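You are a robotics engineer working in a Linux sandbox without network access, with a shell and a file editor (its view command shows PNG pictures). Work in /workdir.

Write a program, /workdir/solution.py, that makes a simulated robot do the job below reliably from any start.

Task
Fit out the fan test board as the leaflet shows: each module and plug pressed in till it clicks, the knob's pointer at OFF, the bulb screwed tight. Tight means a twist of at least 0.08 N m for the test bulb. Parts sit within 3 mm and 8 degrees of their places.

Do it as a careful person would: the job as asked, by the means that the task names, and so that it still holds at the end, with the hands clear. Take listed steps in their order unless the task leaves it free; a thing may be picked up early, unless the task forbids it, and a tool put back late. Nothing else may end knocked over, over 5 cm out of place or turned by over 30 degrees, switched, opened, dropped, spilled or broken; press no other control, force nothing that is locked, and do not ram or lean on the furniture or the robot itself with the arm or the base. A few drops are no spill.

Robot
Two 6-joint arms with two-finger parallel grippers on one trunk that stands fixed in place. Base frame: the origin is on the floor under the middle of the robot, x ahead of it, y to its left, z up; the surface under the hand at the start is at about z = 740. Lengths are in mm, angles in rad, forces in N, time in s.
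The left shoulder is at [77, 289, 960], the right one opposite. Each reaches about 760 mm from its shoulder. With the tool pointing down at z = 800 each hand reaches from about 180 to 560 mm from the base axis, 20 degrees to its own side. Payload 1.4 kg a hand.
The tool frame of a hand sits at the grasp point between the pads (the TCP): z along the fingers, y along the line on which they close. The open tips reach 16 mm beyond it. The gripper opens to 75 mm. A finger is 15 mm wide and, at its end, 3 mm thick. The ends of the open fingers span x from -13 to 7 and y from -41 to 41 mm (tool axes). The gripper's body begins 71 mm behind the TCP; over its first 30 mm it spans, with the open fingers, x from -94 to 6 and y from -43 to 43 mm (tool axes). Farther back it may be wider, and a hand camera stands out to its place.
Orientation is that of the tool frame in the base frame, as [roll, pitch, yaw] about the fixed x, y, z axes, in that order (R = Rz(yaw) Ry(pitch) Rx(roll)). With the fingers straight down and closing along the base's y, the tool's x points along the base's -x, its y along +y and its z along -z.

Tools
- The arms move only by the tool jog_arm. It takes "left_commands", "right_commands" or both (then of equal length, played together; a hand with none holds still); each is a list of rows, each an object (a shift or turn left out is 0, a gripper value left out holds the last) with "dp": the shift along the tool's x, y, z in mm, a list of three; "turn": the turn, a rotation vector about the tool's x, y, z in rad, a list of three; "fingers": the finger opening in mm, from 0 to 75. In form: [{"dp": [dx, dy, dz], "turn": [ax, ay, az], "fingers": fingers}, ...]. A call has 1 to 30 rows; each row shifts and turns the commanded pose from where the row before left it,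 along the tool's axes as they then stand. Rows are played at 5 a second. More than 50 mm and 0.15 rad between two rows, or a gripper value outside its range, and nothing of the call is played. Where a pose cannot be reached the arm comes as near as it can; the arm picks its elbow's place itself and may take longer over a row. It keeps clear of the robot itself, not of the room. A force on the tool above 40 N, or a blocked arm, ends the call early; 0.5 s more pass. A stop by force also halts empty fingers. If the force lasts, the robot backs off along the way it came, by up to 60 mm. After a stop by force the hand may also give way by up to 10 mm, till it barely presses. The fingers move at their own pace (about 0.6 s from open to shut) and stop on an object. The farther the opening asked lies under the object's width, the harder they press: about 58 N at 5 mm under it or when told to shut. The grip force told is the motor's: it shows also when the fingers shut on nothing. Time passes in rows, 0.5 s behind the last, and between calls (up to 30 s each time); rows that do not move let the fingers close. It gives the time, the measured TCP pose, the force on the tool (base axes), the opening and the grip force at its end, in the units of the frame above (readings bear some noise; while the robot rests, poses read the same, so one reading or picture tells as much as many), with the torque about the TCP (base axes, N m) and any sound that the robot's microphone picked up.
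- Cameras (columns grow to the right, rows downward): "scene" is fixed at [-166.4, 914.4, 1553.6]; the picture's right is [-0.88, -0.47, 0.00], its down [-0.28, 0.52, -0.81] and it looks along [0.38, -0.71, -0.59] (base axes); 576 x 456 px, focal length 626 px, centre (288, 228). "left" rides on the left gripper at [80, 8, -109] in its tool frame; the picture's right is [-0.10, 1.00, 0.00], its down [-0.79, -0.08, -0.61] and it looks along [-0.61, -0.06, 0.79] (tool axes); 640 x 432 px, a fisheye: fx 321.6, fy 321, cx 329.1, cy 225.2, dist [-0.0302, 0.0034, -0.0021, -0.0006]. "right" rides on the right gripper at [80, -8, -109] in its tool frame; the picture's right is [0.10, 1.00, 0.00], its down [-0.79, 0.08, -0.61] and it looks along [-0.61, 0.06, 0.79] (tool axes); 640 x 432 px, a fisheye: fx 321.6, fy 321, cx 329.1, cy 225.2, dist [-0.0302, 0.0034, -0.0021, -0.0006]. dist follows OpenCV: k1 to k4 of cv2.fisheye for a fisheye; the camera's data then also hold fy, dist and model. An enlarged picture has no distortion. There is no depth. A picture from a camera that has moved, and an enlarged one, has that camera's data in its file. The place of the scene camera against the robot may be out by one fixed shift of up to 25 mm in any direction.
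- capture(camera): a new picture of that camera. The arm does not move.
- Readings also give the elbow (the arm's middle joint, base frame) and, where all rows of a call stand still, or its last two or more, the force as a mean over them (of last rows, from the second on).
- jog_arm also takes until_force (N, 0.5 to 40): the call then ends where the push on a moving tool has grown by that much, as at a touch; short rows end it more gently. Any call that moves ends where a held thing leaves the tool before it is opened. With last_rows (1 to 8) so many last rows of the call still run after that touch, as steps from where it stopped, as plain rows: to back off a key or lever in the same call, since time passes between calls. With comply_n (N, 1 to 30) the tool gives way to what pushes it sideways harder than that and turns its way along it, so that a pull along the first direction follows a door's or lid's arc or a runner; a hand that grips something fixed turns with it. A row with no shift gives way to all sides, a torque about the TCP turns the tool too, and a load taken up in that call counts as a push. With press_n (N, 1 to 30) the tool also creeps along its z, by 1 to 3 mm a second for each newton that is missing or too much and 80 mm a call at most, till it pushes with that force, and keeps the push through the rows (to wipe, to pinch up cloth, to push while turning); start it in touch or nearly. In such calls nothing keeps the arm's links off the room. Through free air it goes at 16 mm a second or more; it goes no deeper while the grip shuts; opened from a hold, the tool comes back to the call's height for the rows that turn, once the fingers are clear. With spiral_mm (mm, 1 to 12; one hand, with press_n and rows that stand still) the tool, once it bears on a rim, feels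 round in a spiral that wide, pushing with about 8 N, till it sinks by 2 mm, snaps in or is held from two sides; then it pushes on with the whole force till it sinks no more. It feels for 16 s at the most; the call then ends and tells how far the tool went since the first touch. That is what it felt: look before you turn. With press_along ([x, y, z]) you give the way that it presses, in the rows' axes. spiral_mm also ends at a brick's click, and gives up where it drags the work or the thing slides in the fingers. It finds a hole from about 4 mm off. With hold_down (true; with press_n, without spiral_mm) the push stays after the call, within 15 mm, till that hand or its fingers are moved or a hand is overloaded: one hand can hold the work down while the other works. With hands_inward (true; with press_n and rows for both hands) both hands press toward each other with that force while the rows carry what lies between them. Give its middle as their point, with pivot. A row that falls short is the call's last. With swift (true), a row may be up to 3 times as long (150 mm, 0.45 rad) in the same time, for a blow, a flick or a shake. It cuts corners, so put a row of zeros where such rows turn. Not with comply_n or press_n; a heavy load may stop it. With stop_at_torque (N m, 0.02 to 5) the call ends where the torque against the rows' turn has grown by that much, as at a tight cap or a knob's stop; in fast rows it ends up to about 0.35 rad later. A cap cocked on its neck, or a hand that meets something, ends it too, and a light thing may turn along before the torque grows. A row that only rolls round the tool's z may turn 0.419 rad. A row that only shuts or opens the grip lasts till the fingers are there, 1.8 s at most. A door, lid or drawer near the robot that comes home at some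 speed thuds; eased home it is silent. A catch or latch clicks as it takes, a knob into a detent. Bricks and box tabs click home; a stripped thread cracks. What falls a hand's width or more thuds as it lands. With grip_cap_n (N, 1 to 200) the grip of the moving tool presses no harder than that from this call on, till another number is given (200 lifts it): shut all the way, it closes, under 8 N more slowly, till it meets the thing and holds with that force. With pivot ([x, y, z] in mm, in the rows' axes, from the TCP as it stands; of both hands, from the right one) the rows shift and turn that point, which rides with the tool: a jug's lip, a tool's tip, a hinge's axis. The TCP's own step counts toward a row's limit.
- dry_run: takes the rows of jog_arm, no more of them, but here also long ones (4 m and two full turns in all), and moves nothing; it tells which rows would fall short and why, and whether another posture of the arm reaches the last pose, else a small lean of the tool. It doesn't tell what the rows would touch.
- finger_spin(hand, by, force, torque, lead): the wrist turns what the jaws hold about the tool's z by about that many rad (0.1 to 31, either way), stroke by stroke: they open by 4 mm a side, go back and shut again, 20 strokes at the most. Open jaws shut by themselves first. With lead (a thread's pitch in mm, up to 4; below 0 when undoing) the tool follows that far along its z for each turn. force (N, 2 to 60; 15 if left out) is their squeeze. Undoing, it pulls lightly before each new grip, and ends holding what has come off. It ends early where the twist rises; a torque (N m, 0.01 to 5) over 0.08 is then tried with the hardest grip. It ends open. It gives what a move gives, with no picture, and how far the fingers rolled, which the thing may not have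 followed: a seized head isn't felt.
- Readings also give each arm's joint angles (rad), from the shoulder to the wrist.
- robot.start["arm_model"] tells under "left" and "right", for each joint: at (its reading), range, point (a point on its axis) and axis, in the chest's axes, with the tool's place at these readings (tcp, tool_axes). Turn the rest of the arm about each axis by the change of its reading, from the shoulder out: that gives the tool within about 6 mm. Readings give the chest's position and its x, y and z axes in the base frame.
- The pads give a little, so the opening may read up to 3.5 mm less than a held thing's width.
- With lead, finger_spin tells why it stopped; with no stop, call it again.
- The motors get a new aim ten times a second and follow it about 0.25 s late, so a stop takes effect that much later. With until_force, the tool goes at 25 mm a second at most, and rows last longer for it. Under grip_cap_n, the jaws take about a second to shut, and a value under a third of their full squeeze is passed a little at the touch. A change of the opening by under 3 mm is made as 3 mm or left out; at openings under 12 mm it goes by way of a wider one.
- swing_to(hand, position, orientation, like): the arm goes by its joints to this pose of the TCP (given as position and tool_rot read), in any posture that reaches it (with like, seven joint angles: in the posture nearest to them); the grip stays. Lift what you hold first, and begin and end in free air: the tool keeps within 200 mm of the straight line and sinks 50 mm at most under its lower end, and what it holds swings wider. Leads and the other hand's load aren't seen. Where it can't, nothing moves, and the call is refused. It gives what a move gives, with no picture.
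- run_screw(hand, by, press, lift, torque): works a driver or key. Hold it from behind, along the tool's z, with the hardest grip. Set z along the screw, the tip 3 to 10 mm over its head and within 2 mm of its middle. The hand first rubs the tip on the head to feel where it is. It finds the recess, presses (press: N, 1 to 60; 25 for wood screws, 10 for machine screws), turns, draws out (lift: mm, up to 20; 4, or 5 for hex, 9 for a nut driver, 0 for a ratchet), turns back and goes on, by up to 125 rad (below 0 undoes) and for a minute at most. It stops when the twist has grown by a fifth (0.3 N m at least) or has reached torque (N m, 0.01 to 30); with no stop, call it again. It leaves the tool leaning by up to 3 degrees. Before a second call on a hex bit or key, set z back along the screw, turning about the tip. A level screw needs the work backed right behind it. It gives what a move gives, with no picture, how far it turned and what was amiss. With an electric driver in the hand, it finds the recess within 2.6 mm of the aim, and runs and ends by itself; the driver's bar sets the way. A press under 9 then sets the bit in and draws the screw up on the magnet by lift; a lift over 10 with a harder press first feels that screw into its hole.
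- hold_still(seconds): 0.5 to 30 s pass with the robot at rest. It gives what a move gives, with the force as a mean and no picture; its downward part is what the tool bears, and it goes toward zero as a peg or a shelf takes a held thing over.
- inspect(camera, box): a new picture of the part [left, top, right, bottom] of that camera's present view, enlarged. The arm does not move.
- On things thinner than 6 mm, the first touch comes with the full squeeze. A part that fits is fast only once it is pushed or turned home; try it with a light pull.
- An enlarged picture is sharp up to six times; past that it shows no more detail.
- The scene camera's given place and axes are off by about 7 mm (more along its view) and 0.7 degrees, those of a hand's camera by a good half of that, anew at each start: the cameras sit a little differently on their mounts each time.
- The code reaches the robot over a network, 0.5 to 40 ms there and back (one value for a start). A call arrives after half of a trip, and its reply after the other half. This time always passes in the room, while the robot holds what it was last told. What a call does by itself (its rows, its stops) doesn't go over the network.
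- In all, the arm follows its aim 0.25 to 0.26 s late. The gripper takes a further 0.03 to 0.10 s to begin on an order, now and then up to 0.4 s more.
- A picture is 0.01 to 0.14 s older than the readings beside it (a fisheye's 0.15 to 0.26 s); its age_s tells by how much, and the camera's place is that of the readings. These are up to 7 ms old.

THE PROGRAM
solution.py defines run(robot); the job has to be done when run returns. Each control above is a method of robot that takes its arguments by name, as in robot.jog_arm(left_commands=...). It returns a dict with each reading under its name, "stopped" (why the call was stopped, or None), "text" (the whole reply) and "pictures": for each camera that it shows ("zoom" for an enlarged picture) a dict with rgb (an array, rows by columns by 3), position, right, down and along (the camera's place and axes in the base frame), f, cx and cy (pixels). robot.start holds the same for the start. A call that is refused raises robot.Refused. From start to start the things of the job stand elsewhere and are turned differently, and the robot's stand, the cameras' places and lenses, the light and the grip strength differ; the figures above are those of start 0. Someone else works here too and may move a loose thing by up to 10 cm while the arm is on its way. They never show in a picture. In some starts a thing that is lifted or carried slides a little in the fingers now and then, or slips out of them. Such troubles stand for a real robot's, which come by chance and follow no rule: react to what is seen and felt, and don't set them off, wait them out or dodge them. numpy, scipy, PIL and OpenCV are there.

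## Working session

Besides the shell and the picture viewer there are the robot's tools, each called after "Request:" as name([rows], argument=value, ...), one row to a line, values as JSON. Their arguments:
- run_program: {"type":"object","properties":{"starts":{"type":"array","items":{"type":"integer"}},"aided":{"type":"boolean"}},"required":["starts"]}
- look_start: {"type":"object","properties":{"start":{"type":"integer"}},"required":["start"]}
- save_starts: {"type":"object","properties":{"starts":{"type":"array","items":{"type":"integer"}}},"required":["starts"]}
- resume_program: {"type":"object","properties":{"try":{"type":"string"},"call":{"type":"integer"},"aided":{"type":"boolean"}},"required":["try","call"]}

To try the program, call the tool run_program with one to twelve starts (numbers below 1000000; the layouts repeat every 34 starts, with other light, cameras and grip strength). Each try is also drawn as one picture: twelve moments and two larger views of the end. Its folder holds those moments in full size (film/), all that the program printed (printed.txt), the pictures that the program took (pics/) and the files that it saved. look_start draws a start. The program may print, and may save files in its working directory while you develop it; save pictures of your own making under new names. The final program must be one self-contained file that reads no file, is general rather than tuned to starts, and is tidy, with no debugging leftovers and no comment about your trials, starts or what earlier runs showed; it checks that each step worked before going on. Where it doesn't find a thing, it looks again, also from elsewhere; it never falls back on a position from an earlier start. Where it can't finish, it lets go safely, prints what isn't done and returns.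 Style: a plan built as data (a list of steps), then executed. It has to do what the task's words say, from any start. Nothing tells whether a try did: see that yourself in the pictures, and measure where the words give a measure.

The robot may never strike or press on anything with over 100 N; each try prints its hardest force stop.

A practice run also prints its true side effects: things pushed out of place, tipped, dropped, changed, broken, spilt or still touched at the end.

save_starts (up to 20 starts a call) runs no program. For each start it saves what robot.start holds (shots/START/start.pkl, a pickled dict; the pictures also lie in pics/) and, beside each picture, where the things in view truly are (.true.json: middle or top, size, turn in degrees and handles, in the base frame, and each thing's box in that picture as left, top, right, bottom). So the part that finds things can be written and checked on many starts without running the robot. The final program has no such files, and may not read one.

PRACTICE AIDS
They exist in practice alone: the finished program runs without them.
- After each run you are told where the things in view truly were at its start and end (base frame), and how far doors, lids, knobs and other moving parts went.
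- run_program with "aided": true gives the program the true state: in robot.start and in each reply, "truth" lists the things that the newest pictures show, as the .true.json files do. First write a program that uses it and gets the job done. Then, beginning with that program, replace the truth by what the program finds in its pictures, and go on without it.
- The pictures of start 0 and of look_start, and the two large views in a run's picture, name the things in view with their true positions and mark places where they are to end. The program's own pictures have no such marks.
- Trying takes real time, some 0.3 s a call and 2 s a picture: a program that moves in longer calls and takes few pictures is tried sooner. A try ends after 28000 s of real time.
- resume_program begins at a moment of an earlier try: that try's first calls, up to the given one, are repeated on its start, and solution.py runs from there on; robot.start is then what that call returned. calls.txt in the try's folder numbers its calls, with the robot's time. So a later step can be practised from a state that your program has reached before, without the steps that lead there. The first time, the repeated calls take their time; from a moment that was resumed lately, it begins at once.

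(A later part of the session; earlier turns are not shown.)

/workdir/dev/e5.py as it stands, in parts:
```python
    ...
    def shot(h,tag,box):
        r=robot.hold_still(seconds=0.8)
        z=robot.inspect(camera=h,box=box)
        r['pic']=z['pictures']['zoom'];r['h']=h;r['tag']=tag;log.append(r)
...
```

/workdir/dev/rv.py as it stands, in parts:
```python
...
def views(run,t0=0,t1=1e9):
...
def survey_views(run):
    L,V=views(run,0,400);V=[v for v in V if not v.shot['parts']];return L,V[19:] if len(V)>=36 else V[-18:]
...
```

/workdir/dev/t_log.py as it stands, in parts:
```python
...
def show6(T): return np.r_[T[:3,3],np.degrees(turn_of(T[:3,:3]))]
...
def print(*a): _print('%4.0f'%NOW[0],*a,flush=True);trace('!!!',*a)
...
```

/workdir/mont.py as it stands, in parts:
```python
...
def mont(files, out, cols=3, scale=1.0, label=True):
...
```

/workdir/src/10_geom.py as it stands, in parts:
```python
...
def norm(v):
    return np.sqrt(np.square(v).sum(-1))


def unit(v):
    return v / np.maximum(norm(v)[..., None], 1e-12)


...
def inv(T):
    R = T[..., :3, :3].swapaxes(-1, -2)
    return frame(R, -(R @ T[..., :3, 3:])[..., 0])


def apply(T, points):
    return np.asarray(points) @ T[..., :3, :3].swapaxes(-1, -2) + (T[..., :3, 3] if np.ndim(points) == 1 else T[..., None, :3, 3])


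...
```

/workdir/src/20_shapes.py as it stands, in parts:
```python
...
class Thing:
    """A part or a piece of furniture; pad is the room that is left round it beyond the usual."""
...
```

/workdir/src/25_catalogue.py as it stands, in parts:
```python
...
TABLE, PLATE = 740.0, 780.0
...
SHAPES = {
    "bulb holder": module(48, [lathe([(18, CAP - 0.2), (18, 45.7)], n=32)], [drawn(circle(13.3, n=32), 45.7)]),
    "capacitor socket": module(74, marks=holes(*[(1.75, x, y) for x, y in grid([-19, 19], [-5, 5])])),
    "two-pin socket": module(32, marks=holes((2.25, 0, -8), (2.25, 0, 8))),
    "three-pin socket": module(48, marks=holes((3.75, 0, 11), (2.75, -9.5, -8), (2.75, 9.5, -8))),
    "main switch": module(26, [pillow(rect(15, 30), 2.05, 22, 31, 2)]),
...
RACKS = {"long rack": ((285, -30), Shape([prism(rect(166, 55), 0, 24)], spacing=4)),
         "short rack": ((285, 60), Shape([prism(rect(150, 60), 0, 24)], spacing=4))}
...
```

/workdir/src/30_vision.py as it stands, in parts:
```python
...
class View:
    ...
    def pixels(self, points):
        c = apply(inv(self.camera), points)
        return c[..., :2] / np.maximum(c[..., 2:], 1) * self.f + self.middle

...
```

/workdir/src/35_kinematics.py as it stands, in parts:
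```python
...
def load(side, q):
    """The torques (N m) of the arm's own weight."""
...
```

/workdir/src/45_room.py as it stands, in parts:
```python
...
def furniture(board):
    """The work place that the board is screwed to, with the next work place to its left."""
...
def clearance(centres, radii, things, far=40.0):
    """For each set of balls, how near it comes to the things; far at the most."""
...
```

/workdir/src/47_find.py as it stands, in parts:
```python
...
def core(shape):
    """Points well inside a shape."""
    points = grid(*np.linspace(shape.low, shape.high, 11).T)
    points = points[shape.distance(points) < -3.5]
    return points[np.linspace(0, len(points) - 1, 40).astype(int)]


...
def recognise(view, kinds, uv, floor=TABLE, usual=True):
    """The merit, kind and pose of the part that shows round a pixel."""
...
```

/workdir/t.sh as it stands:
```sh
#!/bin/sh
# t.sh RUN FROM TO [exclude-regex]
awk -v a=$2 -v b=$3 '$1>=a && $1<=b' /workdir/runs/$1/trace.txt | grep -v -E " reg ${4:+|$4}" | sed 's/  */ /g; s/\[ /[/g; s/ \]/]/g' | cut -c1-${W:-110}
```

Request:
run_program(starts=[2,5,14,0,9,12])

```text
start 2: the program ran to its end; ended at 1683 s after 868 calls; force stops 1, the hardest at 40 N; side effects: none; picture: runs/028_start2/film.png
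truly, at the start (base frame, mm): bulb holder middle [466.0, 267.0, 763.0], turned -1.0 degrees; capacitor socket middle [264.0, 295.0, 753.0], turned -105.0 degrees; two-pin socket middle [271.0, -91.0, 753.0], turned -121.0 degrees; three-pin socket middle [306.0, 129.0, 753.0], turned 26.0 degrees; main switch middle [234.0, 143.0, 755.0], turned -45.0 degrees; fuse base middle [336.0, -23.0, 753.0], turned 0.0 degrees; pilot lamp middle [275.0, -21.0, 756.0], turned 125.0 degrees; rocker switch middle [306.0, -218.0, 755.0], turned 160.0 degrees; rocker switch middle [525.0, -41.0, 755.0], turned 11.0 degrees; rocker switch middle [270.0, 46.0, 755.0], turned 52.0 degrees; fan regulator middle [340.0, 222.0, 759.0], turned -62.0 degrees; test bulb middle [466.0, -287.0, 782.0], turned -99.0 degrees; fuse carrier middle [589.0, -273.0, 749.0], turned -35.0 degrees; regulator knob middle [365.0, -418.0, 749.0], turned 21.0 degrees; test capacitor middle [271.0, -161.0, 752.0], turned 29.0 degrees; test capacitor middle [422.0, -359.0, 752.0], turned 113.0 degrees
truly, at the end (base frame, mm): bulb holder middle [461.0, 132.0, 787.0], turned -90.0 degrees; capacitor socket middle [461.0, 52.0, 778.0], turned 90.0 degrees; two-pin socket middle [461.0, -24.0, 778.0], turned -90.0 degrees; three-pin socket middle [461.0, -88.0, 778.0], turned -90.0 degrees; main switch middle [391.0, 144.0, 780.0], turned -90.0 degrees; fuse base middle [391.0, 108.0, 778.0], turned -90.0 degrees; pilot lamp middle [391.0, 72.0, 780.0], turned 90.0 degrees; rocker switch middle [391.0, 1.0, 779.0], turned -90.0 degrees; rocker switch middle [391.0, -30.0, 780.0], turned 90.0 degrees; rocker switch middle [391.0, 32.0, 779.0], turned 90.0 degrees; fan regulator middle [391.0, -88.0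, 783.0], turned -90.0 degrees; test bulb middle [461.0, 132.0, 828.0], turned -99.0 degrees; fuse carrier middle [391.0, 108.0, 795.0], turned -90.0 degrees; regulator knob middle [391.0, -88.0, 801.0], turned -89.0 degrees; test capacitor middle [461.0, 71.0, 807.0], turned -90.0 degrees; test capacitor middle [461.0, 33.0, 807.0], turned -90.0 degrees
1244 neon tester: the neon tester isn't where it was
1418 three-pin plug: the three-pin plug isn't where it was
1465 three-pin plug: the three-pin plug isn't where it was
1506 three-pin plug: the three-pin plug isn't where it was
1550 three-pin plug: the three-pin plug isn't where it was
1583 three-pin plug: the three-pin plug isn't where it was
1615 three-pin plug: the three-pin plug isn't where it was
1647 three-pin plug: the three-pin plug isn't where it was
1678 three-pin plug: the three-pin plug isn't where it was
1678 Stopped: the three-pin plug couldn't be fitted. Not done: three-pin plug.
1683 cpu 219 rss 1060 clicks 16

start 5: the program ran to its end; ended at 1545 s after 924 calls; force stops 0; side effects: none; picture: runs/028_start5/film.png
truly, at the start (base frame, mm): bulb holder middle [599.0, 363.0, 763.0], turned 89.0 degrees; capacitor socket middle [511.0, 313.0, 753.0], turned 151.0 degrees; two-pin socket middle [296.0, -181.0, 753.0], turned 17.0 degrees; three-pin socket middle [263.0, 228.0, 753.0], turned -118.0 degrees; main switch middle [312.0, -18.0, 755.0], turned -44.0 degrees; fuse base middle [333.0, -118.0, 753.0], turned 75.0 degrees; pilot lamp middle [309.0, 95.0, 756.0], turned -117.0 degrees; rocker switch middle [318.0, 159.0, 755.0], turned 78.0 degrees; rocker switch middle [383.0, -43.0, 755.0], turned 4.0 degrees; rocker switch middle [239.0, 127.0, 755.0],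 turned -169.0 degrees; fan regulator middle [367.0, 316.0, 759.0], turned 52.0 degrees; test bulb middle [615.0, -211.0, 759.0], turned 84.0 degrees; fuse carrier middle [293.0, -258.0, 749.0], turned 116.0 degrees; regulator knob middle [269.0, -329.0, 749.0], turned 123.0 degrees; test capacitor middle [447.0, -350.0, 752.0], turned -77.0 degrees; test capacitor middle [249.0, -42.0, 752.0], turned -34.0 degrees
truly, at the end (base frame, mm): bulb holder middle [511.0, 182.0, 787.0], turned 89.0 degrees; capacitor socket middle [511.0, 102.0, 778.0], turned 90.0 degrees; two-pin socket middle [511.0, 26.0, 778.0], turned -90.0 degrees; three-pin socket middle [511.0, -38.0, 778.0], turned -90.0 degrees; main switch middle [441.0, 194.0, 779.0], turned -90.0 degrees; fuse base middle [441.0, 158.0, 778.0], turned 90.0 degrees; pilot lamp middle [441.0, 122.0, 780.0], turned -90.0 degrees; rocker switch middle [441.0, 51.0, 779.0], turned 90.0 degrees; rocker switch middle [441.0, 20.0, 779.0], turned 90.0 degrees; rocker switch middle [441.0, 82.0, 779.0], turned -90.0 degrees; fan regulator middle [441.0, -38.0, 783.0], turned -90.0 degrees; test bulb middle [511.0, 182.0, 828.0], turned -126.0 degrees; fuse carrier middle [339.0, -145.0, 749.0], turned -30.0 degrees; regulator knob middle [269.0, -329.0, 749.0], turned 123.0 degrees; test capacitor middle [447.0, -350.0, 752.0], turned -77.0 degrees; test capacitor middle [249.0, -42.0, 752.0], turned -34.0 degrees
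1529 Stopped: the fuse carrier couldn't be fitted. Not done: fuse carrier, knob, capacitor, capacitor, neon tester, three-pin plug.
1545 cpu 108 rss 1073 clicks 11

start 14: the program ran to its end; ended at 1679 s after 1009 calls; force stops 0; side effects: none; picture: runs/028_start14/film.png
truly, at the start (base frame, mm): bulb holder middle [574.0, 347.0, 763.0], turned 31.0 degrees; capacitor socket middle [467.0, 292.0, 753.0], turned -169.0 degrees; two-pin socket middle [360.0, 85.0, 753.0], turned -52.0 degrees; three-pin socket middle [437.0, 384.0, 753.0], turned -157.0 degrees; main switch middle [408.0, 175.0, 755.0], turned 57.0 degrees; fuse base middle [380.0, 300.0, 753.0], turned -117.0 degrees; pilot lamp middle [521.0, -353.0, 756.0], turned 133.0 degrees; rocker switch middle [670.0, 189.0, 755.0], turned -156.0 degrees; rocker switch middle [442.0, -6.0, 755.0], turned 153.0 degrees; rocker switch middle [423.0, -87.0, 755.0], turned -158.0 degrees; fan regulator middle [438.0, 96.0, 759.0], turned -176.0 degrees; test bulb middle [777.0, -190.0, 776.0], turned -133.0 degrees; fuse carrier middle [483.0, -234.0, 749.0], turned 113.0 degrees; regulator knob middle [428.0, -239.0, 749.0], turned 126.0 degrees; test capacitor middle [565.0, -315.0, 752.0], turned -87.0 degrees; test capacitor middle [418.0, -198.0, 752.0], turned 175.0 degrees
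truly, at the end (base frame, mm): bulb holder middle [611.0, 182.0, 787.0], turned 89.0 degrees; capacitor socket middle [611.0, 102.0, 778.0], turned -90.0 degrees; two-pin socket middle [611.0, 26.0, 778.0], turned -90.0 degrees; three-pin socket middle [611.0, -38.0, 778.0], turned -90.0 degrees; main switch middle [541.0, 194.0, 779.0], turned 90.0 degrees; fuse base middle [541.0, 158.0, 778.0], turned -90.0 degrees; pilot lamp middle [541.0, 122.0, 780.0], turned -90.0 degrees; rocker switch middle [541.0, 20.0, 779.0], turned 91.0 degrees; rocker switch middle [541.0, 51.0, 779.0], turned 90.0 degrees; rocker switch middle [541.0, 82.0, 779.0], turned -90.0 degrees; fan regulator middle [541.0, -38.0, 783.0], turned -90.0 degrees; test bulb middle [611.0, 182.0, 828.0], turned -91.0 degrees; fuse carrier middle [541.0, 158.0, 795.0], turned -90.0 degrees; regulator knob middle [541.0, -38.0, 801.0], turned -88.0 degrees; test capacitor middle [611.0, 83.0, 807.0], turned -90.0 degrees; test capacitor middle [611.0, 121.0, 807.0], turned -90.0 degrees
 762 rocker switch: the rocker switch hasn't clicked home, and stands 6.1 mm high
 775 rocker switch: the fingers missed the rocker switch
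 868 bulb: the fingers can't get round the bulb
1674 All parts are fitted.
1679 cpu 98 rss 1132 clicks 17

start 0: the program ran to its end; ended at 1591 s after 913 calls; force stops 0; side effects: none; picture: runs/028_start0/film.png
truly, at the start (base frame, mm): bulb holder middle [396.0, 208.0, 763.0], turned 97.0 degrees; capacitor socket middle [493.0, 232.0, 753.0], turned -9.0 degrees; two-pin socket middle [273.0, -26.0, 753.0], turned 34.0 degrees; three-pin socket middle [431.0, 306.0, 753.0], turned -176.0 degrees; main switch middle [283.0, -263.0, 755.0], turned 77.0 degrees; fuse base middle [336.0, 344.0, 753.0], turned 127.0 degrees; pilot lamp middle [325.0, -97.0, 756.0], turned 121.0 degrees; rocker switch middle [257.0, 113.0, 755.0], turned -120.0 degrees; rocker switch middle [338.0, -16.0, 755.0], turned -3.0 degrees; rocker switch middle [488.0, -434.0, 755.0], turned -154.0 degrees; fan regulator middle [331.0, 275.0, 759.0], turned 83.0 degrees; test bulb middle [576.0, -79.0, 776.0], turned 157.0 degrees; fuse carrier middle [373.0, 53.0, 749.0], turned 16.0 degrees; regulator knob middle [384.0, -45.0, 749.0], turned 88.0 degrees; test capacitor middle [566.0, 36.0, 752.0], turned -28.0 degrees; test capacitor middle [416.0, -320.0, 766.0], turned 1.0 degrees
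truly, at the end (base frame, mm): bulb holder middle [511.0, 132.0, 787.0], turned 91.0 degrees; capacitor socket middle [511.0, 52.0, 778.0], turned -90.0 degrees; two-pin socket middle [511.0, -24.0, 778.0], turned -90.0 degrees; three-pin socket middle [511.0, -88.0, 778.0], turned -90.0 degrees; main switch middle [441.0, 144.0, 779.0], turned 90.0 degrees; fuse base middle [441.0, 108.0, 778.0], turned 90.0 degrees; pilot lamp middle [441.0, 72.0, 780.0], turned 90.0 degrees; rocker switch middle [441.0, 32.0, 780.0], turned 90.0 degrees; rocker switch middle [441.0, 1.0, 780.0], turned 90.0 degrees; rocker switch middle [441.0, -30.0, 780.0], turned -90.0 degrees; fan regulator middle [441.0, -88.0, 783.0], turned -90.0 degrees; test bulb middle [511.0, 132.0, 828.0], turned 162.0 degrees; fuse carrier middle [441.0, 108.0, 795.0], turned -90.0 degrees; regulator knob middle [441.0, -88.0, 801.0], turned -92.0 degrees; test capacitor middle [511.0, 33.0, 807.0], turned -90.0 degrees; test capacitor middle [511.0, 71.0, 807.0], turned 90.0 degrees
 672 fan regulator: the fan regulator isn't where it was
1071 fuse carrier: the fuse carrier isn't where it was
1305 capacitor: the capacitor isn't where it was
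1586 All parts are fitted.
1591 cpu 94 rss 1061 clicks 17

start 9: the program ran to its end; ended at 1429 s after 773 calls; force stops 0; side effects: none; picture: runs/028_start9/film.png
truly, at the start (base frame, mm): bulb holder middle [568.0, 291.0, 763.0], turned -77.0 degrees; capacitor socket middle [578.0, 198.0, 753.0], turned -74.0 degrees; two-pin socket middle [319.0, 51.0, 753.0], turned -114.0 degrees; three-pin socket middle [478.0, 389.0, 753.0], turned 9.0 degrees; main switch middle [327.0, 227.0, 755.0], turned -73.0 degrees; fuse base middle [273.0, 368.0, 753.0], turned 35.0 degrees; pilot lamp middle [271.0, -318.0, 756.0], turned -163.0 degrees; rocker switch middle [275.0, 153.0, 755.0], turned -63.0 degrees; rocker switch middle [569.0, 15.0, 755.0], turned 18.0 degrees; rocker switch middle [352.0, -95.0, 755.0], turned 98.0 degrees; fan regulator middle [370.0, 289.0, 759.0], turned -175.0 degrees; test bulb middle [620.0, -205.0, 776.0], turned -43.0 degrees; fuse carrier middle [372.0, -322.0, 749.0], turned -115.0 degrees; regulator knob middle [536.0, -368.0, 749.0], turned -20.0 degrees; test capacitor middle [489.0, -266.0, 752.0], turned 156.0 degrees; test capacitor middle [389.0, -266.0, 752.0], turned -162.0 degrees
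truly, at the end (base frame, mm): bulb holder middle [511.0, 182.0, 787.0], turned -90.0 degrees; capacitor socket middle [511.0, 102.0, 778.0], turned -90.0 degrees; two-pin socket middle [511.0, 26.0, 778.0], turned -90.0 degrees; three-pin socket middle [511.0, -38.0, 778.0], turned -90.0 degrees; main switch middle [441.0, 194.0, 779.0], turned -90.0 degrees; fuse base middle [441.0, 158.0, 778.0], turned 90.0 degrees; pilot lamp middle [441.0, 122.0, 780.0], turned 90.0 degrees; rocker switch middle [441.0, 82.0, 779.0], turned -90.0 degrees; rocker switch middle [441.0, 20.0, 779.0], turned -90.0 degrees; rocker switch middle [441.0, 51.0, 780.0], turned 90.0 degrees; fan regulator middle [441.0, -38.0, 783.0], turned -90.0 degrees; test bulb middle [511.0, 182.0, 828.0], turned -46.0 degrees; fuse carrier middle [372.0, -322.0, 749.0], turned -115.0 degrees; regulator knob middle [536.0, -368.0, 749.0], turned -20.0 degrees; test capacitor middle [489.0, -266.0, 752.0], turned 156.0 degrees; test capacitor middle [389.0, -266.0, 752.0], turned -162.0 degrees
 430 pilot lamp: the pilot lamp isn't where it was
 974 bulb: the left arm was stopped: stopped in row 14 (left hand): the held thing left the tool; the commanded pose is now the measured one
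1077 bulb: the bulb hasn't clicked home, and stands 0.5 mm high
1098 bulb: the left arm was stopped: stopped in row 11 (left hand): the held thing left the tool; the commanded pose is now the measured one
1143 bulb: the left arm was stopped: stopped in row 14 (left hand): the held thing left the tool; the commanded pose is now the measured one
1210 bulb: the left arm was stopped: stopped in row 14 (left hand): the held thing left the tool; the commanded pose is now the measured one
1256 bulb: the left arm was stopped: stopped in row 10 (left hand): the held thing left the tool; the commanded pose is now the measured one
1317 bulb: the left arm was stopped: stopped in row 13 (left hand): the held thing left the tool; the commanded pose is now the measured one
1425 bulb: the bulb hasn't clicked home, and stands 0.8 mm high
1425 Stopped: the bulb couldn't be fitted. Not done: bulb, fuse carrier, knob, capacitor, capacitor, neon tester, three-pin plug.
1429 cpu 74 rss 1125 clicks 10

start 12: the program ran to its end; ended at 1604 s after 1017 calls; force stops 0; side effects: none; picture: runs/028_start12/film.png
truly, at the start (base frame, mm): bulb holder middle [602.0, 218.0, 763.0], turned -66.0 degrees; capacitor socket middle [477.0, 164.0, 753.0], turned 43.0 degrees; two-pin socket middle [344.0, -160.0, 753.0], turned 176.0 degrees; three-pin socket middle [491.0, 253.0, 753.0], turned -60.0 degrees; main switch middle [367.0, -26.0, 755.0], turned -97.0 degrees; fuse base middle [292.0, 162.0, 753.0], turned -95.0 degrees; pilot lamp middle [359.0, -84.0, 756.0], turned -39.0 degrees; rocker switch middle [412.0, -149.0, 755.0], turned -98.0 degrees; rocker switch middle [369.0, 222.0, 755.0], turned -94.0 degrees; rocker switch middle [638.0, -158.0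, 755.0], turned 156.0 degrees; fan regulator middle [360.0, 93.0, 759.0], turned 65.0 degrees; test bulb middle [608.0, -431.0, 776.0], turned -143.0 degrees; fuse carrier middle [533.0, -417.0, 749.0], turned 34.0 degrees; regulator knob middle [413.0, -364.0, 749.0], turned 107.0 degrees; test capacitor middle [308.0, -178.0, 752.0], turned 20.0 degrees; test capacitor middle [403.0, -211.0, 752.0], turned -1.0 degrees
truly, at the end (base frame, mm): bulb holder middle [561.0, 82.0, 787.0], turned -90.0 degrees; capacitor socket middle [561.0, 2.0, 778.0], turned 90.0 degrees; two-pin socket middle [561.0, -74.0, 778.0], turned 90.0 degrees; three-pin socket middle [561.0, -138.0, 778.0], turned -90.0 degrees; main switch middle [491.0, 94.0, 780.0], turned -90.0 degrees; fuse base middle [491.0, 58.0, 778.0], turned -90.0 degrees; pilot lamp middle [491.0, 22.0, 780.0], turned -90.0 degrees; rocker switch middle [491.0, -49.0, 780.0], turned -90.0 degrees; rocker switch middle [491.0, -18.0, 779.0], turned -90.0 degrees; rocker switch middle [491.0, -80.0, 779.0], turned -90.0 degrees; fan regulator middle [491.0, -138.0, 783.0], turned -90.0 degrees; test bulb middle [561.0, 82.0, 828.0], turned -121.0 degrees; fuse carrier middle [491.0, 58.0, 795.0], turned -90.0 degrees; regulator knob middle [491.0, -138.0, 801.0], turned -89.0 degrees; test capacitor middle [561.0, 21.0, 807.0], turned -90.0 degrees; test capacitor middle [561.0, -17.0, 807.0], turned 90.0 degrees
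 381 capacitor socket: the capacitor socket won't enter
1600 All parts are fitted.
1604 cpu 58 rss 1110 clicks 17
```

View /workdir/runs/028_start0/film.png

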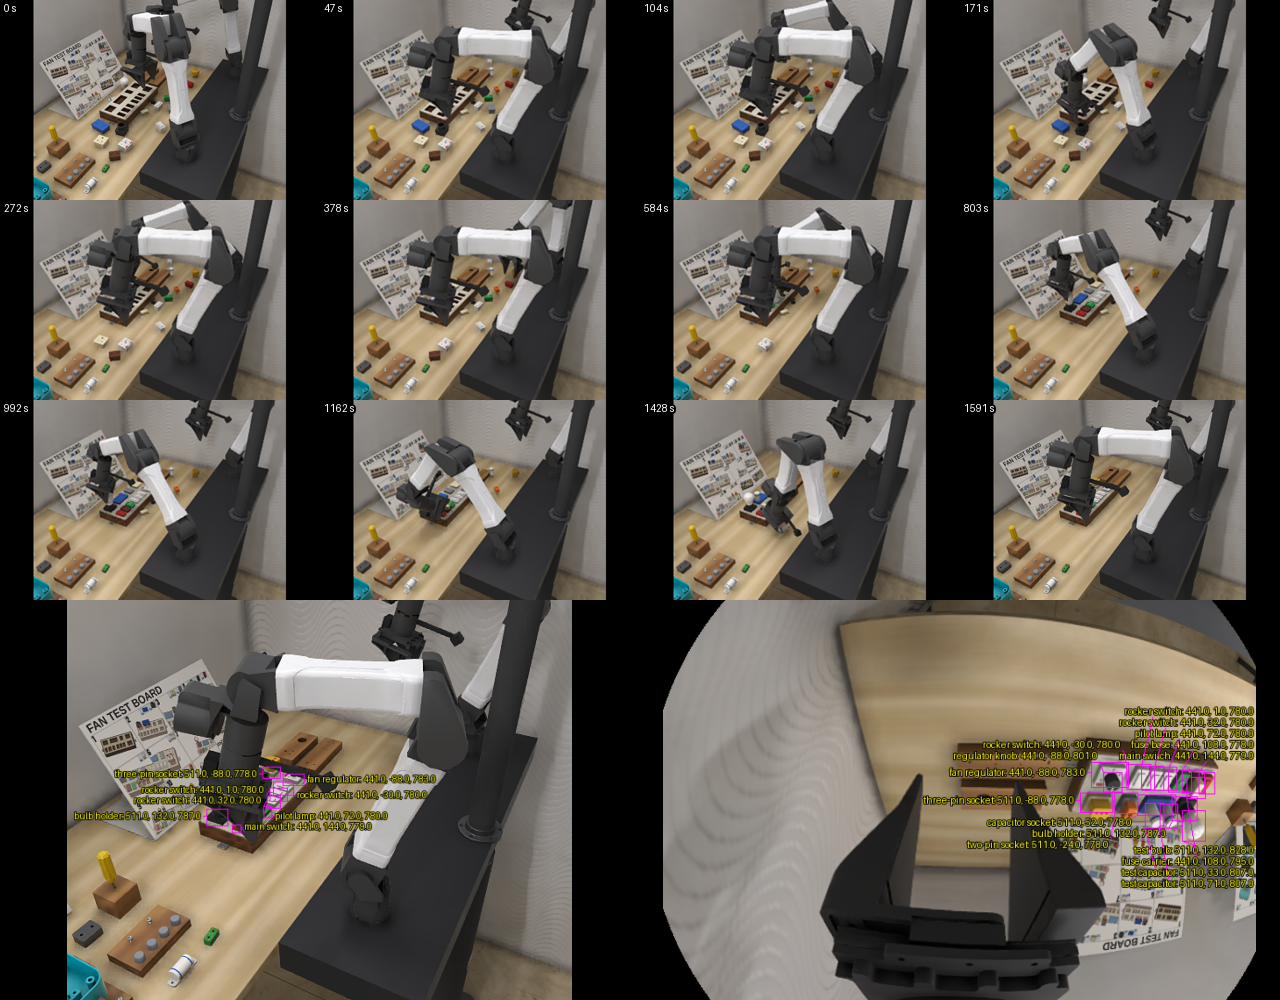

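```bash
cd /workdir; for k in 2 5 14 0 9 12; do cp runs/028_start$k/found.pkl tmp/found$k.pkl; done; W=150 ./t.sh 028_start5 1040 1130 "settled" | head -40; echo; W=150 ./t.sh 028_start9 760 1100 "settled|held |at grip" | head -60
```

```text
1040 held 0.69 shown 0.85 [1.1 -0.1 -1. -0.1 5.2 -0.1]
1040 carry ['enter inf', 'hand_over inf', 'put_down 4.1']
1044 held 0.64 shown 0.87 [0.2 0. -0.2 -0.1 -0.9 0.2]
1050 put [-0.6 0.9 2.1 0.1 0.2 0.2]
1053 fuse carrier right cost 0.2 15@149h w38 
1055 locate 0.56 shown 1.00 [-4.1 1.2 2.8 4.4 6.1 1.5]
1060 at grip [-0.7 0.1 0.6 -1.4 -0.6 1.1] 54.1 38.0
1063 held 0.67 shown 0.85 [1. 0.3 -1. -0.6 3.3 0.4]
1063 carry ['enter inf', 'hand_over inf', 'put_down 4.1']
1067 held 0.65 shown 0.86 [-0. -0. -0. -0.1 -0.8 0.1]
1072 put [0.5 1.1 2.2 -0.1 -0.1 -0.]
1076 fuse carrier right cost 0.2 15@149h w38 
1078 locate 0.55 shown 1.00 [-3.1 0.4 2.4 4.5 5.1 1.6]
1083 at grip [0.5 0.1 -0.1 1.3 0.6 -1.] 54.1 38.0
1086 held 0.68 shown 0.86 [1.2 -0.5 -0.9 0.5 5.9 -0.7]
1086 carry ['enter inf', 'hand_over inf', 'put_down 4.1']
1090 held 0.62 shown 0.86 [0.1 0. -0.1 -0.1 0.1 0.1]
1096 put [-1. -0.2 2.1 0.2 0.2 -0.2]
1099 fuse carrier right cost 0.2 15@149h w38 
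1100 locate 0.58 shown 1.00 [-1.7 2.2 2.9 4.2 6.2 -2.5]
1106 at grip [0.2 0.2 0.4 -0.8 -0.4 0.6] 54.1 38.0
1109 held 0.67 shown 0.86 [1.4 0.1 -1. -0.4 4.5 0.1]
1109 carry ['enter inf', 'hand_over inf', 'put_down 4.1']
1114 held 0.66 shown 0.86 [0.1 0. -0.2 -0.2 -0.1 0.1]
1119 put [-1.9 0. 2.2 -0.1 0.6 -0.1]
1122 fuse carrier right cost 0.2 15@149h w38 
1124 locate 0.55 shown 1.00 [-5.2 1.7 2.5 4.8 6.6 1.1]
1130 at grip [-0.2 0.9 0.1 -0.7 -0.3 0.7] 54.1 38.0

 766 in seat 0.62 shown 0.83 [-0. 0. 7.6 0.2 -0.8 0.]
 781 stroke 80 [-0.1 0.2 -1. -0.3 0.1 0.2] 0
 787 in seat 0.71 shown 0.82 [-0.3 0. 5.4 -0. 1.3 -0.]
 803 stroke 80 [0.1 -1.2 -1. -0.2 0. 0.3] 0
 809 in seat 0.67 shown 0.81 [-0.3 0. 4.6 -0. 1.3 -0.]
 827 stroke 80 [0.2 -0.8 -1.1 -0.2 0.1 0.] 0
 832 in seat 0.69 shown 0.81 [-0.2 0.1 3.9 0.1 0.8 -0.]
 846 stroke 80 [0.3 -1. -1.2 0. 0.2 0.] 0
 851 in seat 0.68 shown 0.81 [-0.3 0. 2.8 0. 1.3 -0.1]
 872 stroke 80 [-0.2 -1.1 -1. -0. 0.3 0.] 0
 878 in seat 0.72 shown 0.81 [-0.3 0. 2.1 0.1 1. -0.]
 894 stroke 80 [0.2 -0.5 -1.5 -0.1 0.1 0.] 0
 900 in seat 0.73 shown 0.81 [-0.3 -0. 1.3 -0. 1. -0.]
 913 stroke 80 [0.4 -0.6 -0.8 -0.1 0.1 -0.1] 0
 919 in seat 0.72 shown 0.81 [-0.2 -0. 0.8 0. 0.5 -0.]
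 934 stroke 80 [0.1 -0.8 -0.9 -0.2 0.1 -0.1] 0
 939 in seat 0.73 shown 0.81 [-0.2 -0. -0. 0. 0.4 0.]
 953 stroke 80 [-1.1 -0.7 -1.4 0. 0. 0.7] 0
 958 in seat 0.70 shown 0.82 [-0.1 -0. -0.4 -0. 0.3 -0.]
 970 HEARD pop
 981 in seat 0.63 shown 0.83 [-0.1 0.1 1.5 0. -0.8 -0.]
 996 stroke 80 [-0.7 -0.7 -0.7 -0.5 0.3 1.8] -1
1001 in seat 0.72 shown 0.82 [-0.4 -0. 0.1 -0.4 1.9 -0.]
1017 stroke 80 [-0.5 -0.3 -2.4 -0.2 0.3 0.9] -1
1022 in seat 0.72 shown 0.81 [-0.3 0. 0.3 -0.1 1.3 -0.]
1041 stroke 80 [0.8 -0.6 -1.3 -0.6 0.2 1.6] -1
1047 in seat 0.69 shown 0.81 [-0.2 -0. 0.4 -0.2 1.1 -0.]
1058 in seat 0.65 shown 0.83 [-0. -0. 1.9 -0.1 -0.9 -0.]
1066 F 13 [-0.6 -1.7 1.9 -0.2 -0.2 -0.2] -1 
1067 F 20 [-0.9 -2. 1.1 -0.3 -0.1 -0.2] -1 
1069 F 25 [-1.1 -0.8 0.3 -0.2 0.1 -0.1] -1 
1071 F 29 [-0.9 -0.8 0.4 -0.4 0.1 -0.] -1 
1072 F 33 [-0.6 0.4 0.5 -0.4 0.1 0.1] -1 
1074 in seat 0.69 shown 0.62 [0. 0. 0.5 0.4 -0.6 0.]
1077 !!! bulb: the bulb hasn't clicked home, and stands 0.5 mm high
1079 in seat 0.62 shown 0.84 [-0. 0. 0.7 0.3 -0.9 -0.]
```

```bash
cd /workdir; ls shots/0/pics; python3 -c "
import json;d=json.load(open('shots/0/pics/000_scene.true.json'));print(type(d),len(d));print(json.dumps(d if not isinstance(d,list) else d[:2])[:700])"; python3 -m dev.s3 028_start9 939 982 | cut -c1-140;  W=150 ./t.sh 028_start9 1100 1430 "settled|held |at grip" | head -60
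```

```text
000_left.json
000_left.png
000_left.true.json
000_right.json
000_right.png
000_right.true.json
000_scene.json
000_scene.png
000_scene.true.json
<class 'dict'> 2
{"time_s": 0.0, "things": [{"name": "bulb holder", "centre": [396.0, 208.0, 763.0], "size": [48.0, 44.0, 46.0], "yaw": 97.0, "tilt": 0, "foot_top_z": [740.0, 786.0], "box": [186, 278, 218, 312]}, {"name": "capacitor socket", "centre": [493.0, 232.0, 753.0], "size": [74.0, 44.0, 27.0], "yaw": -9.0, "tilt": 0, "foot_top_z": [740.0, 767.0], "box": [131, 271, 175, 307]}, {"name": "two-pin socket", "centre": [273.0, -26.0, 753.0], "size": [32.0, 44.0, 27.0], "yaw": 34.0, "tilt": 0, "foot_top_z": [740.0, 767.0], "box": [306, 237, 313, 260]}, {"name": "three-pin socket", "centre": [431.0, 306.0, 753.0], "size": [48.0, 44.0, 27.0], "yaw": -176.0, "tilt": 0, "foot_top_z": [740.0, 767.0], "box": [136,
939.4 l [ 16.  43.  73.  50. 100.  29.] lead [ 0.3 -0.6  0.2 -0.3  0.1  0.2] [511. 178. 852.] [ 0. -0. -2.] 58.5 
941.2 l [ 16.  43.  74.  49. 100.  29.] lead [ 0.3 -0.6  0.1 -0.1  0.4  0.2] [512. 178. 851.] [ 2. -1. -0.] 58.5 
942.7 l [ 16.  43.  74.  49. 100.  30.] lead [ 0.3 -0.6  0.2 -0.2  0.2  0.1] [512. 178. 851.] [ 1. -1. -0.] 58.5 
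944.5 l [ 16.  43.  74.  49. 100.  29.] lead [ 0.3 -0.6  0.2 -0.2  0.2  0.2] [512. 178. 851.] [ 2.  0. -0.] 43.3 
948.7 l [ 16.  43.  74.  48.  88. -15.] lead [-0.4  1.5 -0.3  0.7 -0.9 -1.7] [512. 180. 849.] [-9.  2.  0.] 43.3 
952.6 l [ 16.  45.  72.  53.  81. -48.] lead [ 0.1 -0.2 -0.6  0.4 -0.  -0.9] [512. 179. 849.] [-1.  0. -0.] 43.3 
953.6 l [ 16.  45.  72.  53.  81. -48.] lead [ 0.1 -0.2 -0.6  0.4 -0.  -0.9] [512. 179. 849.] [ 0.  0. -0.] 58.5 
958.3 l [ 16.  43.  74.  49. 100.  29.] lead [ 0.2 -0.4 -0.1  0.1 -0.1  0.1] [512. 179. 851.] [ 0.  1. -0.] 58.5 
960.1 l [ 16.  43.  74.  49. 100.  30.] lead [ 0.3 -0.4  0.1  0.1  0.   0. ] [512. 178. 851.] [ 2.  0. -1.] 58.5 
961.6 l [ 16.  43.  74.  49. 100.  30.] lead [ 0.3 -0.5 -0.4 -0.   0.   0.2] [510. 179. 849.] [-2.  1. -1.] 58.5 
963.2 l [ 16.  43.  74.  48. 100.  30.] lead [ 0.2 -0.4 -0.1  0.2  0.1  0. ] [512. 177. 851.] [-0.  0. -1.] 58.5 
964.9 l [ 16.  43.  74.  49. 100.  30.] lead [ 0.2 -0.4 -0.1  0.   0.1  0.1] [512. 178. 851.] [ 1. -0.  0.] 43.3 
969.6 l [ 15.  43.  74.  45.  87. -15.] lead [-0.2  2.  -0.6  2.9  0.1 -0.9] [520. 177. 852.] [-4. -0.  0.] 40.3 pop
973.2 l [ 16.  45.  71.  52.  78. -48.] lead [ 0.  -0.4 -0.1 -0.   0.1 -0. ] [519. 165. 852.] [ 1. -0.  0.] 30.0 
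974.0 l [ 16.  45.  71.  52.  78. -48.] lead [ 0.  -0.4 -0.1 -0.   0.1  0.1] [520. 164. 853.] [ 2. -1.  0.] 30.0 
975.0 l [ 16.  45.  71.  52.  77. -48.] lead [-0.1 -0.4 -0.1 -0.   0.2  0.1] [520. 164. 853.] [ 4. -1.  1.] 38.0 
977.1 l [ 16.  43.  62.  61.  77. -48.] lead [ 0.2 -0.1  0.5 -0.2  0.  -0.1] [521. 163. 903.] [ 2. -0.  0.] 38.0 
981.3 l [ 16.  41.  67.  58. 100.  30.] lead [ 0.2 -0.4 -0.2  0.  -0.1  0. ] [510. 179. 894.] [-2.  1. -2.] 60.0 
1107 in seat 0.63 shown 0.83 [0. 0.1 1.5 -0.1 -0.7 -0.]
1121 stroke 80 [-0.7 2. -2.6 0.1 0.5 1.] -1
1127 in seat 0.71 shown 0.82 [-0.3 -0. 0.4 -0. 1.1 -0.]
1152 in seat 0.63 shown 0.83 [-0.1 0. 1.6 -0.1 -0.7 0.1]
1166 stroke 80 [0.1 -1.3 -1.1 -0.6 0.4 1.6] -1
1172 in seat 0.73 shown 0.82 [-0.3 -0. 0.2 -0.3 1.6 -0.]
1189 stroke 80 [-0.2 0.2 -2.3 -0.1 0.1 1.] -1
1195 in seat 0.70 shown 0.81 [-0.2 -0. 0.4 -0.2 0.9 -0.]
1218 in seat 0.64 shown 0.83 [-0. 0.1 1.7 -0.3 -0.7 0.]
1233 stroke 80 [-0.8 2.1 -1.1 0.2 0.2 1.] -1
1238 in seat 0.72 shown 0.81 [-0.3 -0. 0.3 -0.2 1.3 -0.]
1263 in seat 0.63 shown 0.83 [-0.1 0.1 1.7 -0.2 -0.8 0.]
1278 stroke 80 [-0.5 0.1 -1.2 -0.4 0.2 1.5] -1
1283 in seat 0.69 shown 0.81 [-0.2 0. 0.6 -0.1 0.9 -0.]
1296 stroke 80 [0.2 0.2 -2.2 -0.1 0.3 0.8] -1
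1302 in seat 0.69 shown 0.81 [-0.3 -0. 0.4 -0.2 1.1 -0.]
1326 in seat 0.61 shown 0.83 [-0.1 -0. 1.6 0.2 -0.9 0.]
1347 stroke 80 [0.9 -0.6 -0.9 -0.6 0.1 1.5] -1
1352 in seat 0.72 shown 0.81 [-0.2 0. 0.6 -0. 0.6 -0.]
1366 stroke 80 [-0.2 1.8 -2.2 -0.1 0.5 1.2] -1
1371 in seat 0.72 shown 0.81 [-0.1 0. 0.6 0. 0.3 0.]
1389 stroke 80 [-0.3 -3. -0.9 -0.8 0.4 1.4] -1
1395 in seat 0.73 shown 0.82 [-0.4 -0. 0.1 -0.2 1.7 -0.]
1406 in seat 0.65 shown 0.83 [-0. -0.1 1.4 -0. -0.6 -0.]
1414 F 13 [-0.8 -2. 0.4 -0.1 0. -0.2] -1 
1416 F 20 [-1. -2.2 0.1 -0.1 0. -0.2] -1 
1417 F 25 [-0.7 -0.8 -0.6 -0.2 0.1 -0.] -1 
1419 F 29 [-0.6 -0.2 -0.7 -0.5 0.2 0.1] -1 
1421 F 33 [-1. -1.3 -0.9 -0.8 0.3 0.] -1 
1422 in seat 0.68 shown 0.65 [0.2 0. 0.8 0.3 -1.5 -0.]
1425 !!! bulb: the bulb hasn't clicked home, and stands 0.8 mm high
1425 !!! Stopped: the bulb couldn't be fitted. Not done: bulb, fuse carrier, knob, capacitor, capacitor, neon tester, three-pin plug.
1429 !!! cpu 74 rss 1125 clicks 10
```

```bash
cd /workdir; for k in 0 2 5 12 14; do echo start $k; grep -E "stroke|HEARD" runs/028_start$k/trace.txt | cut -c1-70 | sed 's/  */ /g' | tail -4;  awk '/===== bulb$/,/===== fuse c/' runs/028_start$k/trace.txt | grep "in seat" | sed 's/\[ */[/; s/  */ /g' | awk '{printf "%s ",$9}'; echo; done; grep -h HEARD runs/028*/trace.txt
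```

```text
start 0
 948 stroke 80 [-0. -0.2 -0.9 0.1 0.2 0.3] 0
 967 stroke 80 [ 0.8 -0.9 -1.7 -0.6 0.1 1. ] 0
 986 stroke 80 [ 0.7 -0.8 -1.6 -0.4 0.2 0.9] 0
1006 stroke 80 [ 0.6 0.3 -1.4 -0.2 0.2 1.1] 0
7. 5.4 4.5 3.9 3.1 2.1 1.5 0.8 0.1 -0.4 -0.6 -0.4 
start 2
 825 stroke 80 [-0.2 -0.8 -0.6 -0. -0. 0.4] 0
 844 stroke 80 [-0. -0.6 -0.8 -0. 0.1 0.3] 0
 865 stroke 80 [-0.3 -1.7 -1. -0.4 0.3 2.1] 0
 884 stroke 80 [-0.5 0. -1.8 -0.1 0.4 1.2] 0
7.3 5.3 4.6 3.9 3. 2.2 1.6 0.7 0. -0.2 -0.3 
start 5
 875 stroke 80 [-0.3 -0.7 -1.2 -0.2 0. -0.3] 0
 894 stroke 80 [-0.2 -0.6 -0.6 -0.2 -0.1 -0.1] 0
 916 stroke 80 [-1.1 1.1 -0.8 -0. 0.1 0.9] 0
 936 stroke 80 [ 10.7 -16.5 1.1 -2.9 -2.8 -1.3] 0
7.3 5.1 4.3 3.6 2.7 2. 1.4 0.5 -0.2 -0.7 -0.6 
start 12
1056 stroke 80 [ 0. -1. -1.2 0.1 0.1 0.4] 0
1074 stroke 80 [-1.1 1. -1.3 0.5 0.7 1.4] 0
1094 stroke 80 [-1.6 0.9 -1.9 0.2 0.5 1.1] 0
1114 stroke 80 [-0.7 1.4 -0.8 0.3 0.8 1.9] 0
5.7 5.9 5. 4.3 3.6 2.7 2. 1.1 0.4 -0.1 -0.2 -0.2 
start 14
1150 stroke 80 [-0.2 0.4 -0.7 0.2 -0.1 0.3] 0
1170 stroke 80 [-0.2 1.3 -1. 0.1 0.1 1.1] 0
1192 stroke 80 [-0.6 1.1 -0.9 -0.2 0.3 1.1] 0
1211 stroke 80 [-0.7 2.1 -2.2 -0.1 0.5 1. ] 0
6.1 6.1 5.1 4. 3.8 2.8 2.3 1.4 0.8 0.1 0.2 0. 
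 286 HEARD pop
 864 HEARD pop
 724 HEARD pop
 746 HEARD pop
 970 HEARD pop
```

```bash
cd /workdir; grep -E "found|locate 0.[0-4]|three-pin plug (l|r)" runs/028_start2/trace.txt | cut -c1-170 | head -24; python3 -m dev.rv 028_start2
```

```text
 158 found 17 [] missing ['three-pin plug']
 158 found 0 [] missing ['three-pin plug']
1244 locate 0.04 shown 1.00 [-2.5  1.2 -0.2  0.2  0.1 -1.2]
1248 found 1 [('neon tester', np.float64(0.79), [191.0, -345.0, 750.0])] missing ['three-pin plug']
1259 found 0 [] missing ['three-pin plug']
1334 found 1 [('three-pin plug', np.float64(0.42), [472.0, -322.0, 761.0])] missing []
1403 three-pin plug right cost 7.5 0@-101 w38 FETCH
1418 locate 0.19 shown 0.75 [-11.8  -8.8   0.1   0.8  -2.5  -8.2]
1420 found 0 [] missing ['three-pin plug']
1435 found 1 [('three-pin plug', np.float64(0.43), [457.0, -171.0, 755.0])] missing []
1435 three-pin plug right cost 7.5 22@62 w44 FETCH
1465 locate 0.15 shown 0.85 [-5.5 -3.5  0.3 -1.6  0.2 -6.2]
1469 found 0 [] missing ['three-pin plug']
1484 found 1 [('three-pin plug', np.float64(0.52), [448.0, -184.0, 755.0])] missing []
1484 three-pin plug right cost 0.9 30@-47 w38 
1502 three-pin plug right cost 0.2 28@-49 w38 
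1504 three-pin plug right cost 0.3 28@-57 w38 
1506 locate 0.43 shown 0.82 [-1.9  1.2 -0.9  1.6  3.2  0.1]
1510 found 0 [] missing ['three-pin plug']
1523 found 1 [('three-pin plug', np.float64(0.49), [449.0, -184.0, 755.0])] missing []
1523 three-pin plug right cost 0.9 29@-42 w38 
1541 three-pin plug right cost 0.5 12@12 w38 
1550 locate 0.31 shown 0.94 [-1.6 10.8  0.1  1.9 -1.7  3.2]
1553 found 0 [] missing ['three-pin plug']
18
```

View /workdir/tmp/m.png

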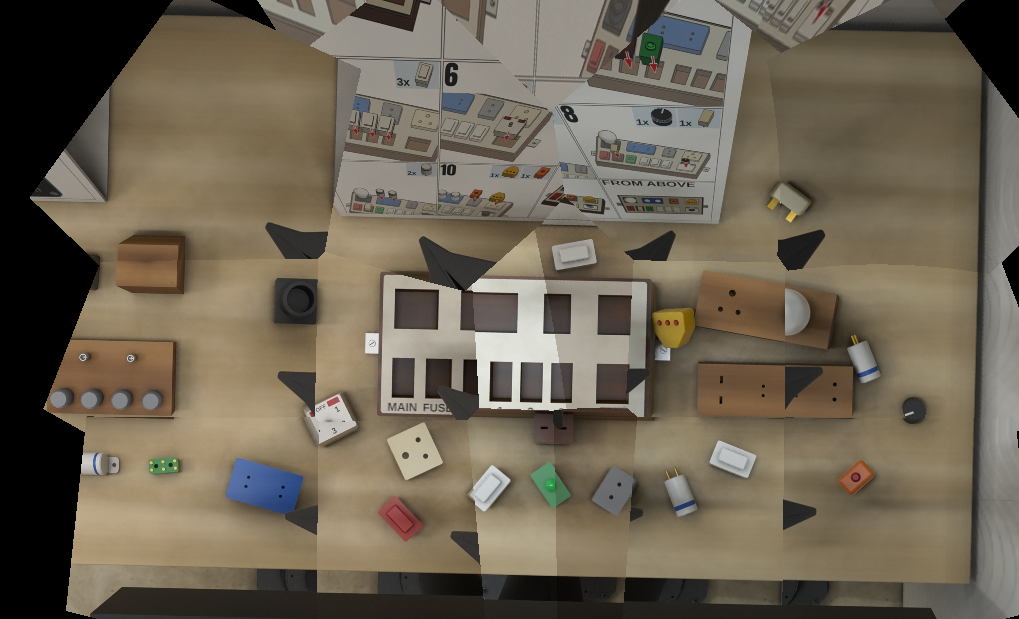

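```bash
cd /workdir; python3 - <<'EOF'
from dev.rv import *
L,V=survey_views('028_start2');b=L['board'];P=np.array([448,-175,760.])
_,V2=views('028_start2',1500,1507)
ims=[];known=furniture(b)+[Thing(n,p,RACKS[n][1]) for n,p in L['racks']]
print(apply(inv(b),P))
for v in V+V2:
    uv=v.pixels(P)
    if (uv>30).all() and (uv<v.size-30).all() and unit(v.eye-P)[2]>.6:
        v.covers=[(t,-1.) for t in known if t.kind not in('table','wall','beam')]
        out=[]
        for usual in (True,False):
            m,k,pose=recognise(v,['three-pin plug'],uv,TABLE,usual);out.append((round(m,2),None if pose is None else (show6(pose).round().tolist(),clearance(apply(pose,core(SHAPES[k])),0,[t for t in known if t.kind in('board','brackets')]).round(1))))
        print(v.shot['time'],unit(v.eye-P),out)
        r=int(55*v.f/norm(v.eye-P));im=cv2.getRectSubPix(v.rgb,(2*r,2*r),tuple(map(float,uv)));ims.append(cv2.resize(im,(300,300))[...,::-1])
mont(ims[:8],'tmp/m.png',4)
EOF
```

```text
[192.69  29.2  -20.  ]
110.7 [-0.06 -0.04  1.  ] [(np.float64(0.37), ([445.0, -167.0, 739.0, -2.0, -0.0, 93.0], np.float64(11.3))), (np.float64(0.37), ([445.0, -167.0, 739.0, -2.0, -0.0, 93.0], np.float64(11.3)))]
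134.9 [-0.03  0.4   0.92] [(np.float64(0.31), ([443.0, -165.0, 740.0, -1.0, -4.0, 92.0], np.float64(10.8))), (np.float64(0.31), ([443.0, -165.0, 740.0, -1.0, -4.0, 92.0], np.float64(10.8)))]
1501.9 [-0.4   0.66  0.64] [(np.float64(0.29), ([451.0, -175.0, 741.0, -3.0, 1.0, 106.0], np.float64(17.5))), (np.float64(0.27), ([474.0, -208.0, 757.0, -92.0, 27.0, 64.0], np.float64(30.2)))]
1504.1 [-0.25  0.66  0.71] [(np.float64(0.21), ([447.0, -166.0, 741.0, -3.0, -7.0, 101.0], np.float64(11.1))), (np.float64(0.22), ([439.0, -158.0, 781.0, 115.0, -105.0, 64.0], np.float64(14.2)))]
1506.4 [-0.23  0.7   0.67] [(0, None), (np.float64(0.19), ([438.0, -159.0, 781.0, 119.0, -103.0, 64.0], np.float64(14.2)))]
```

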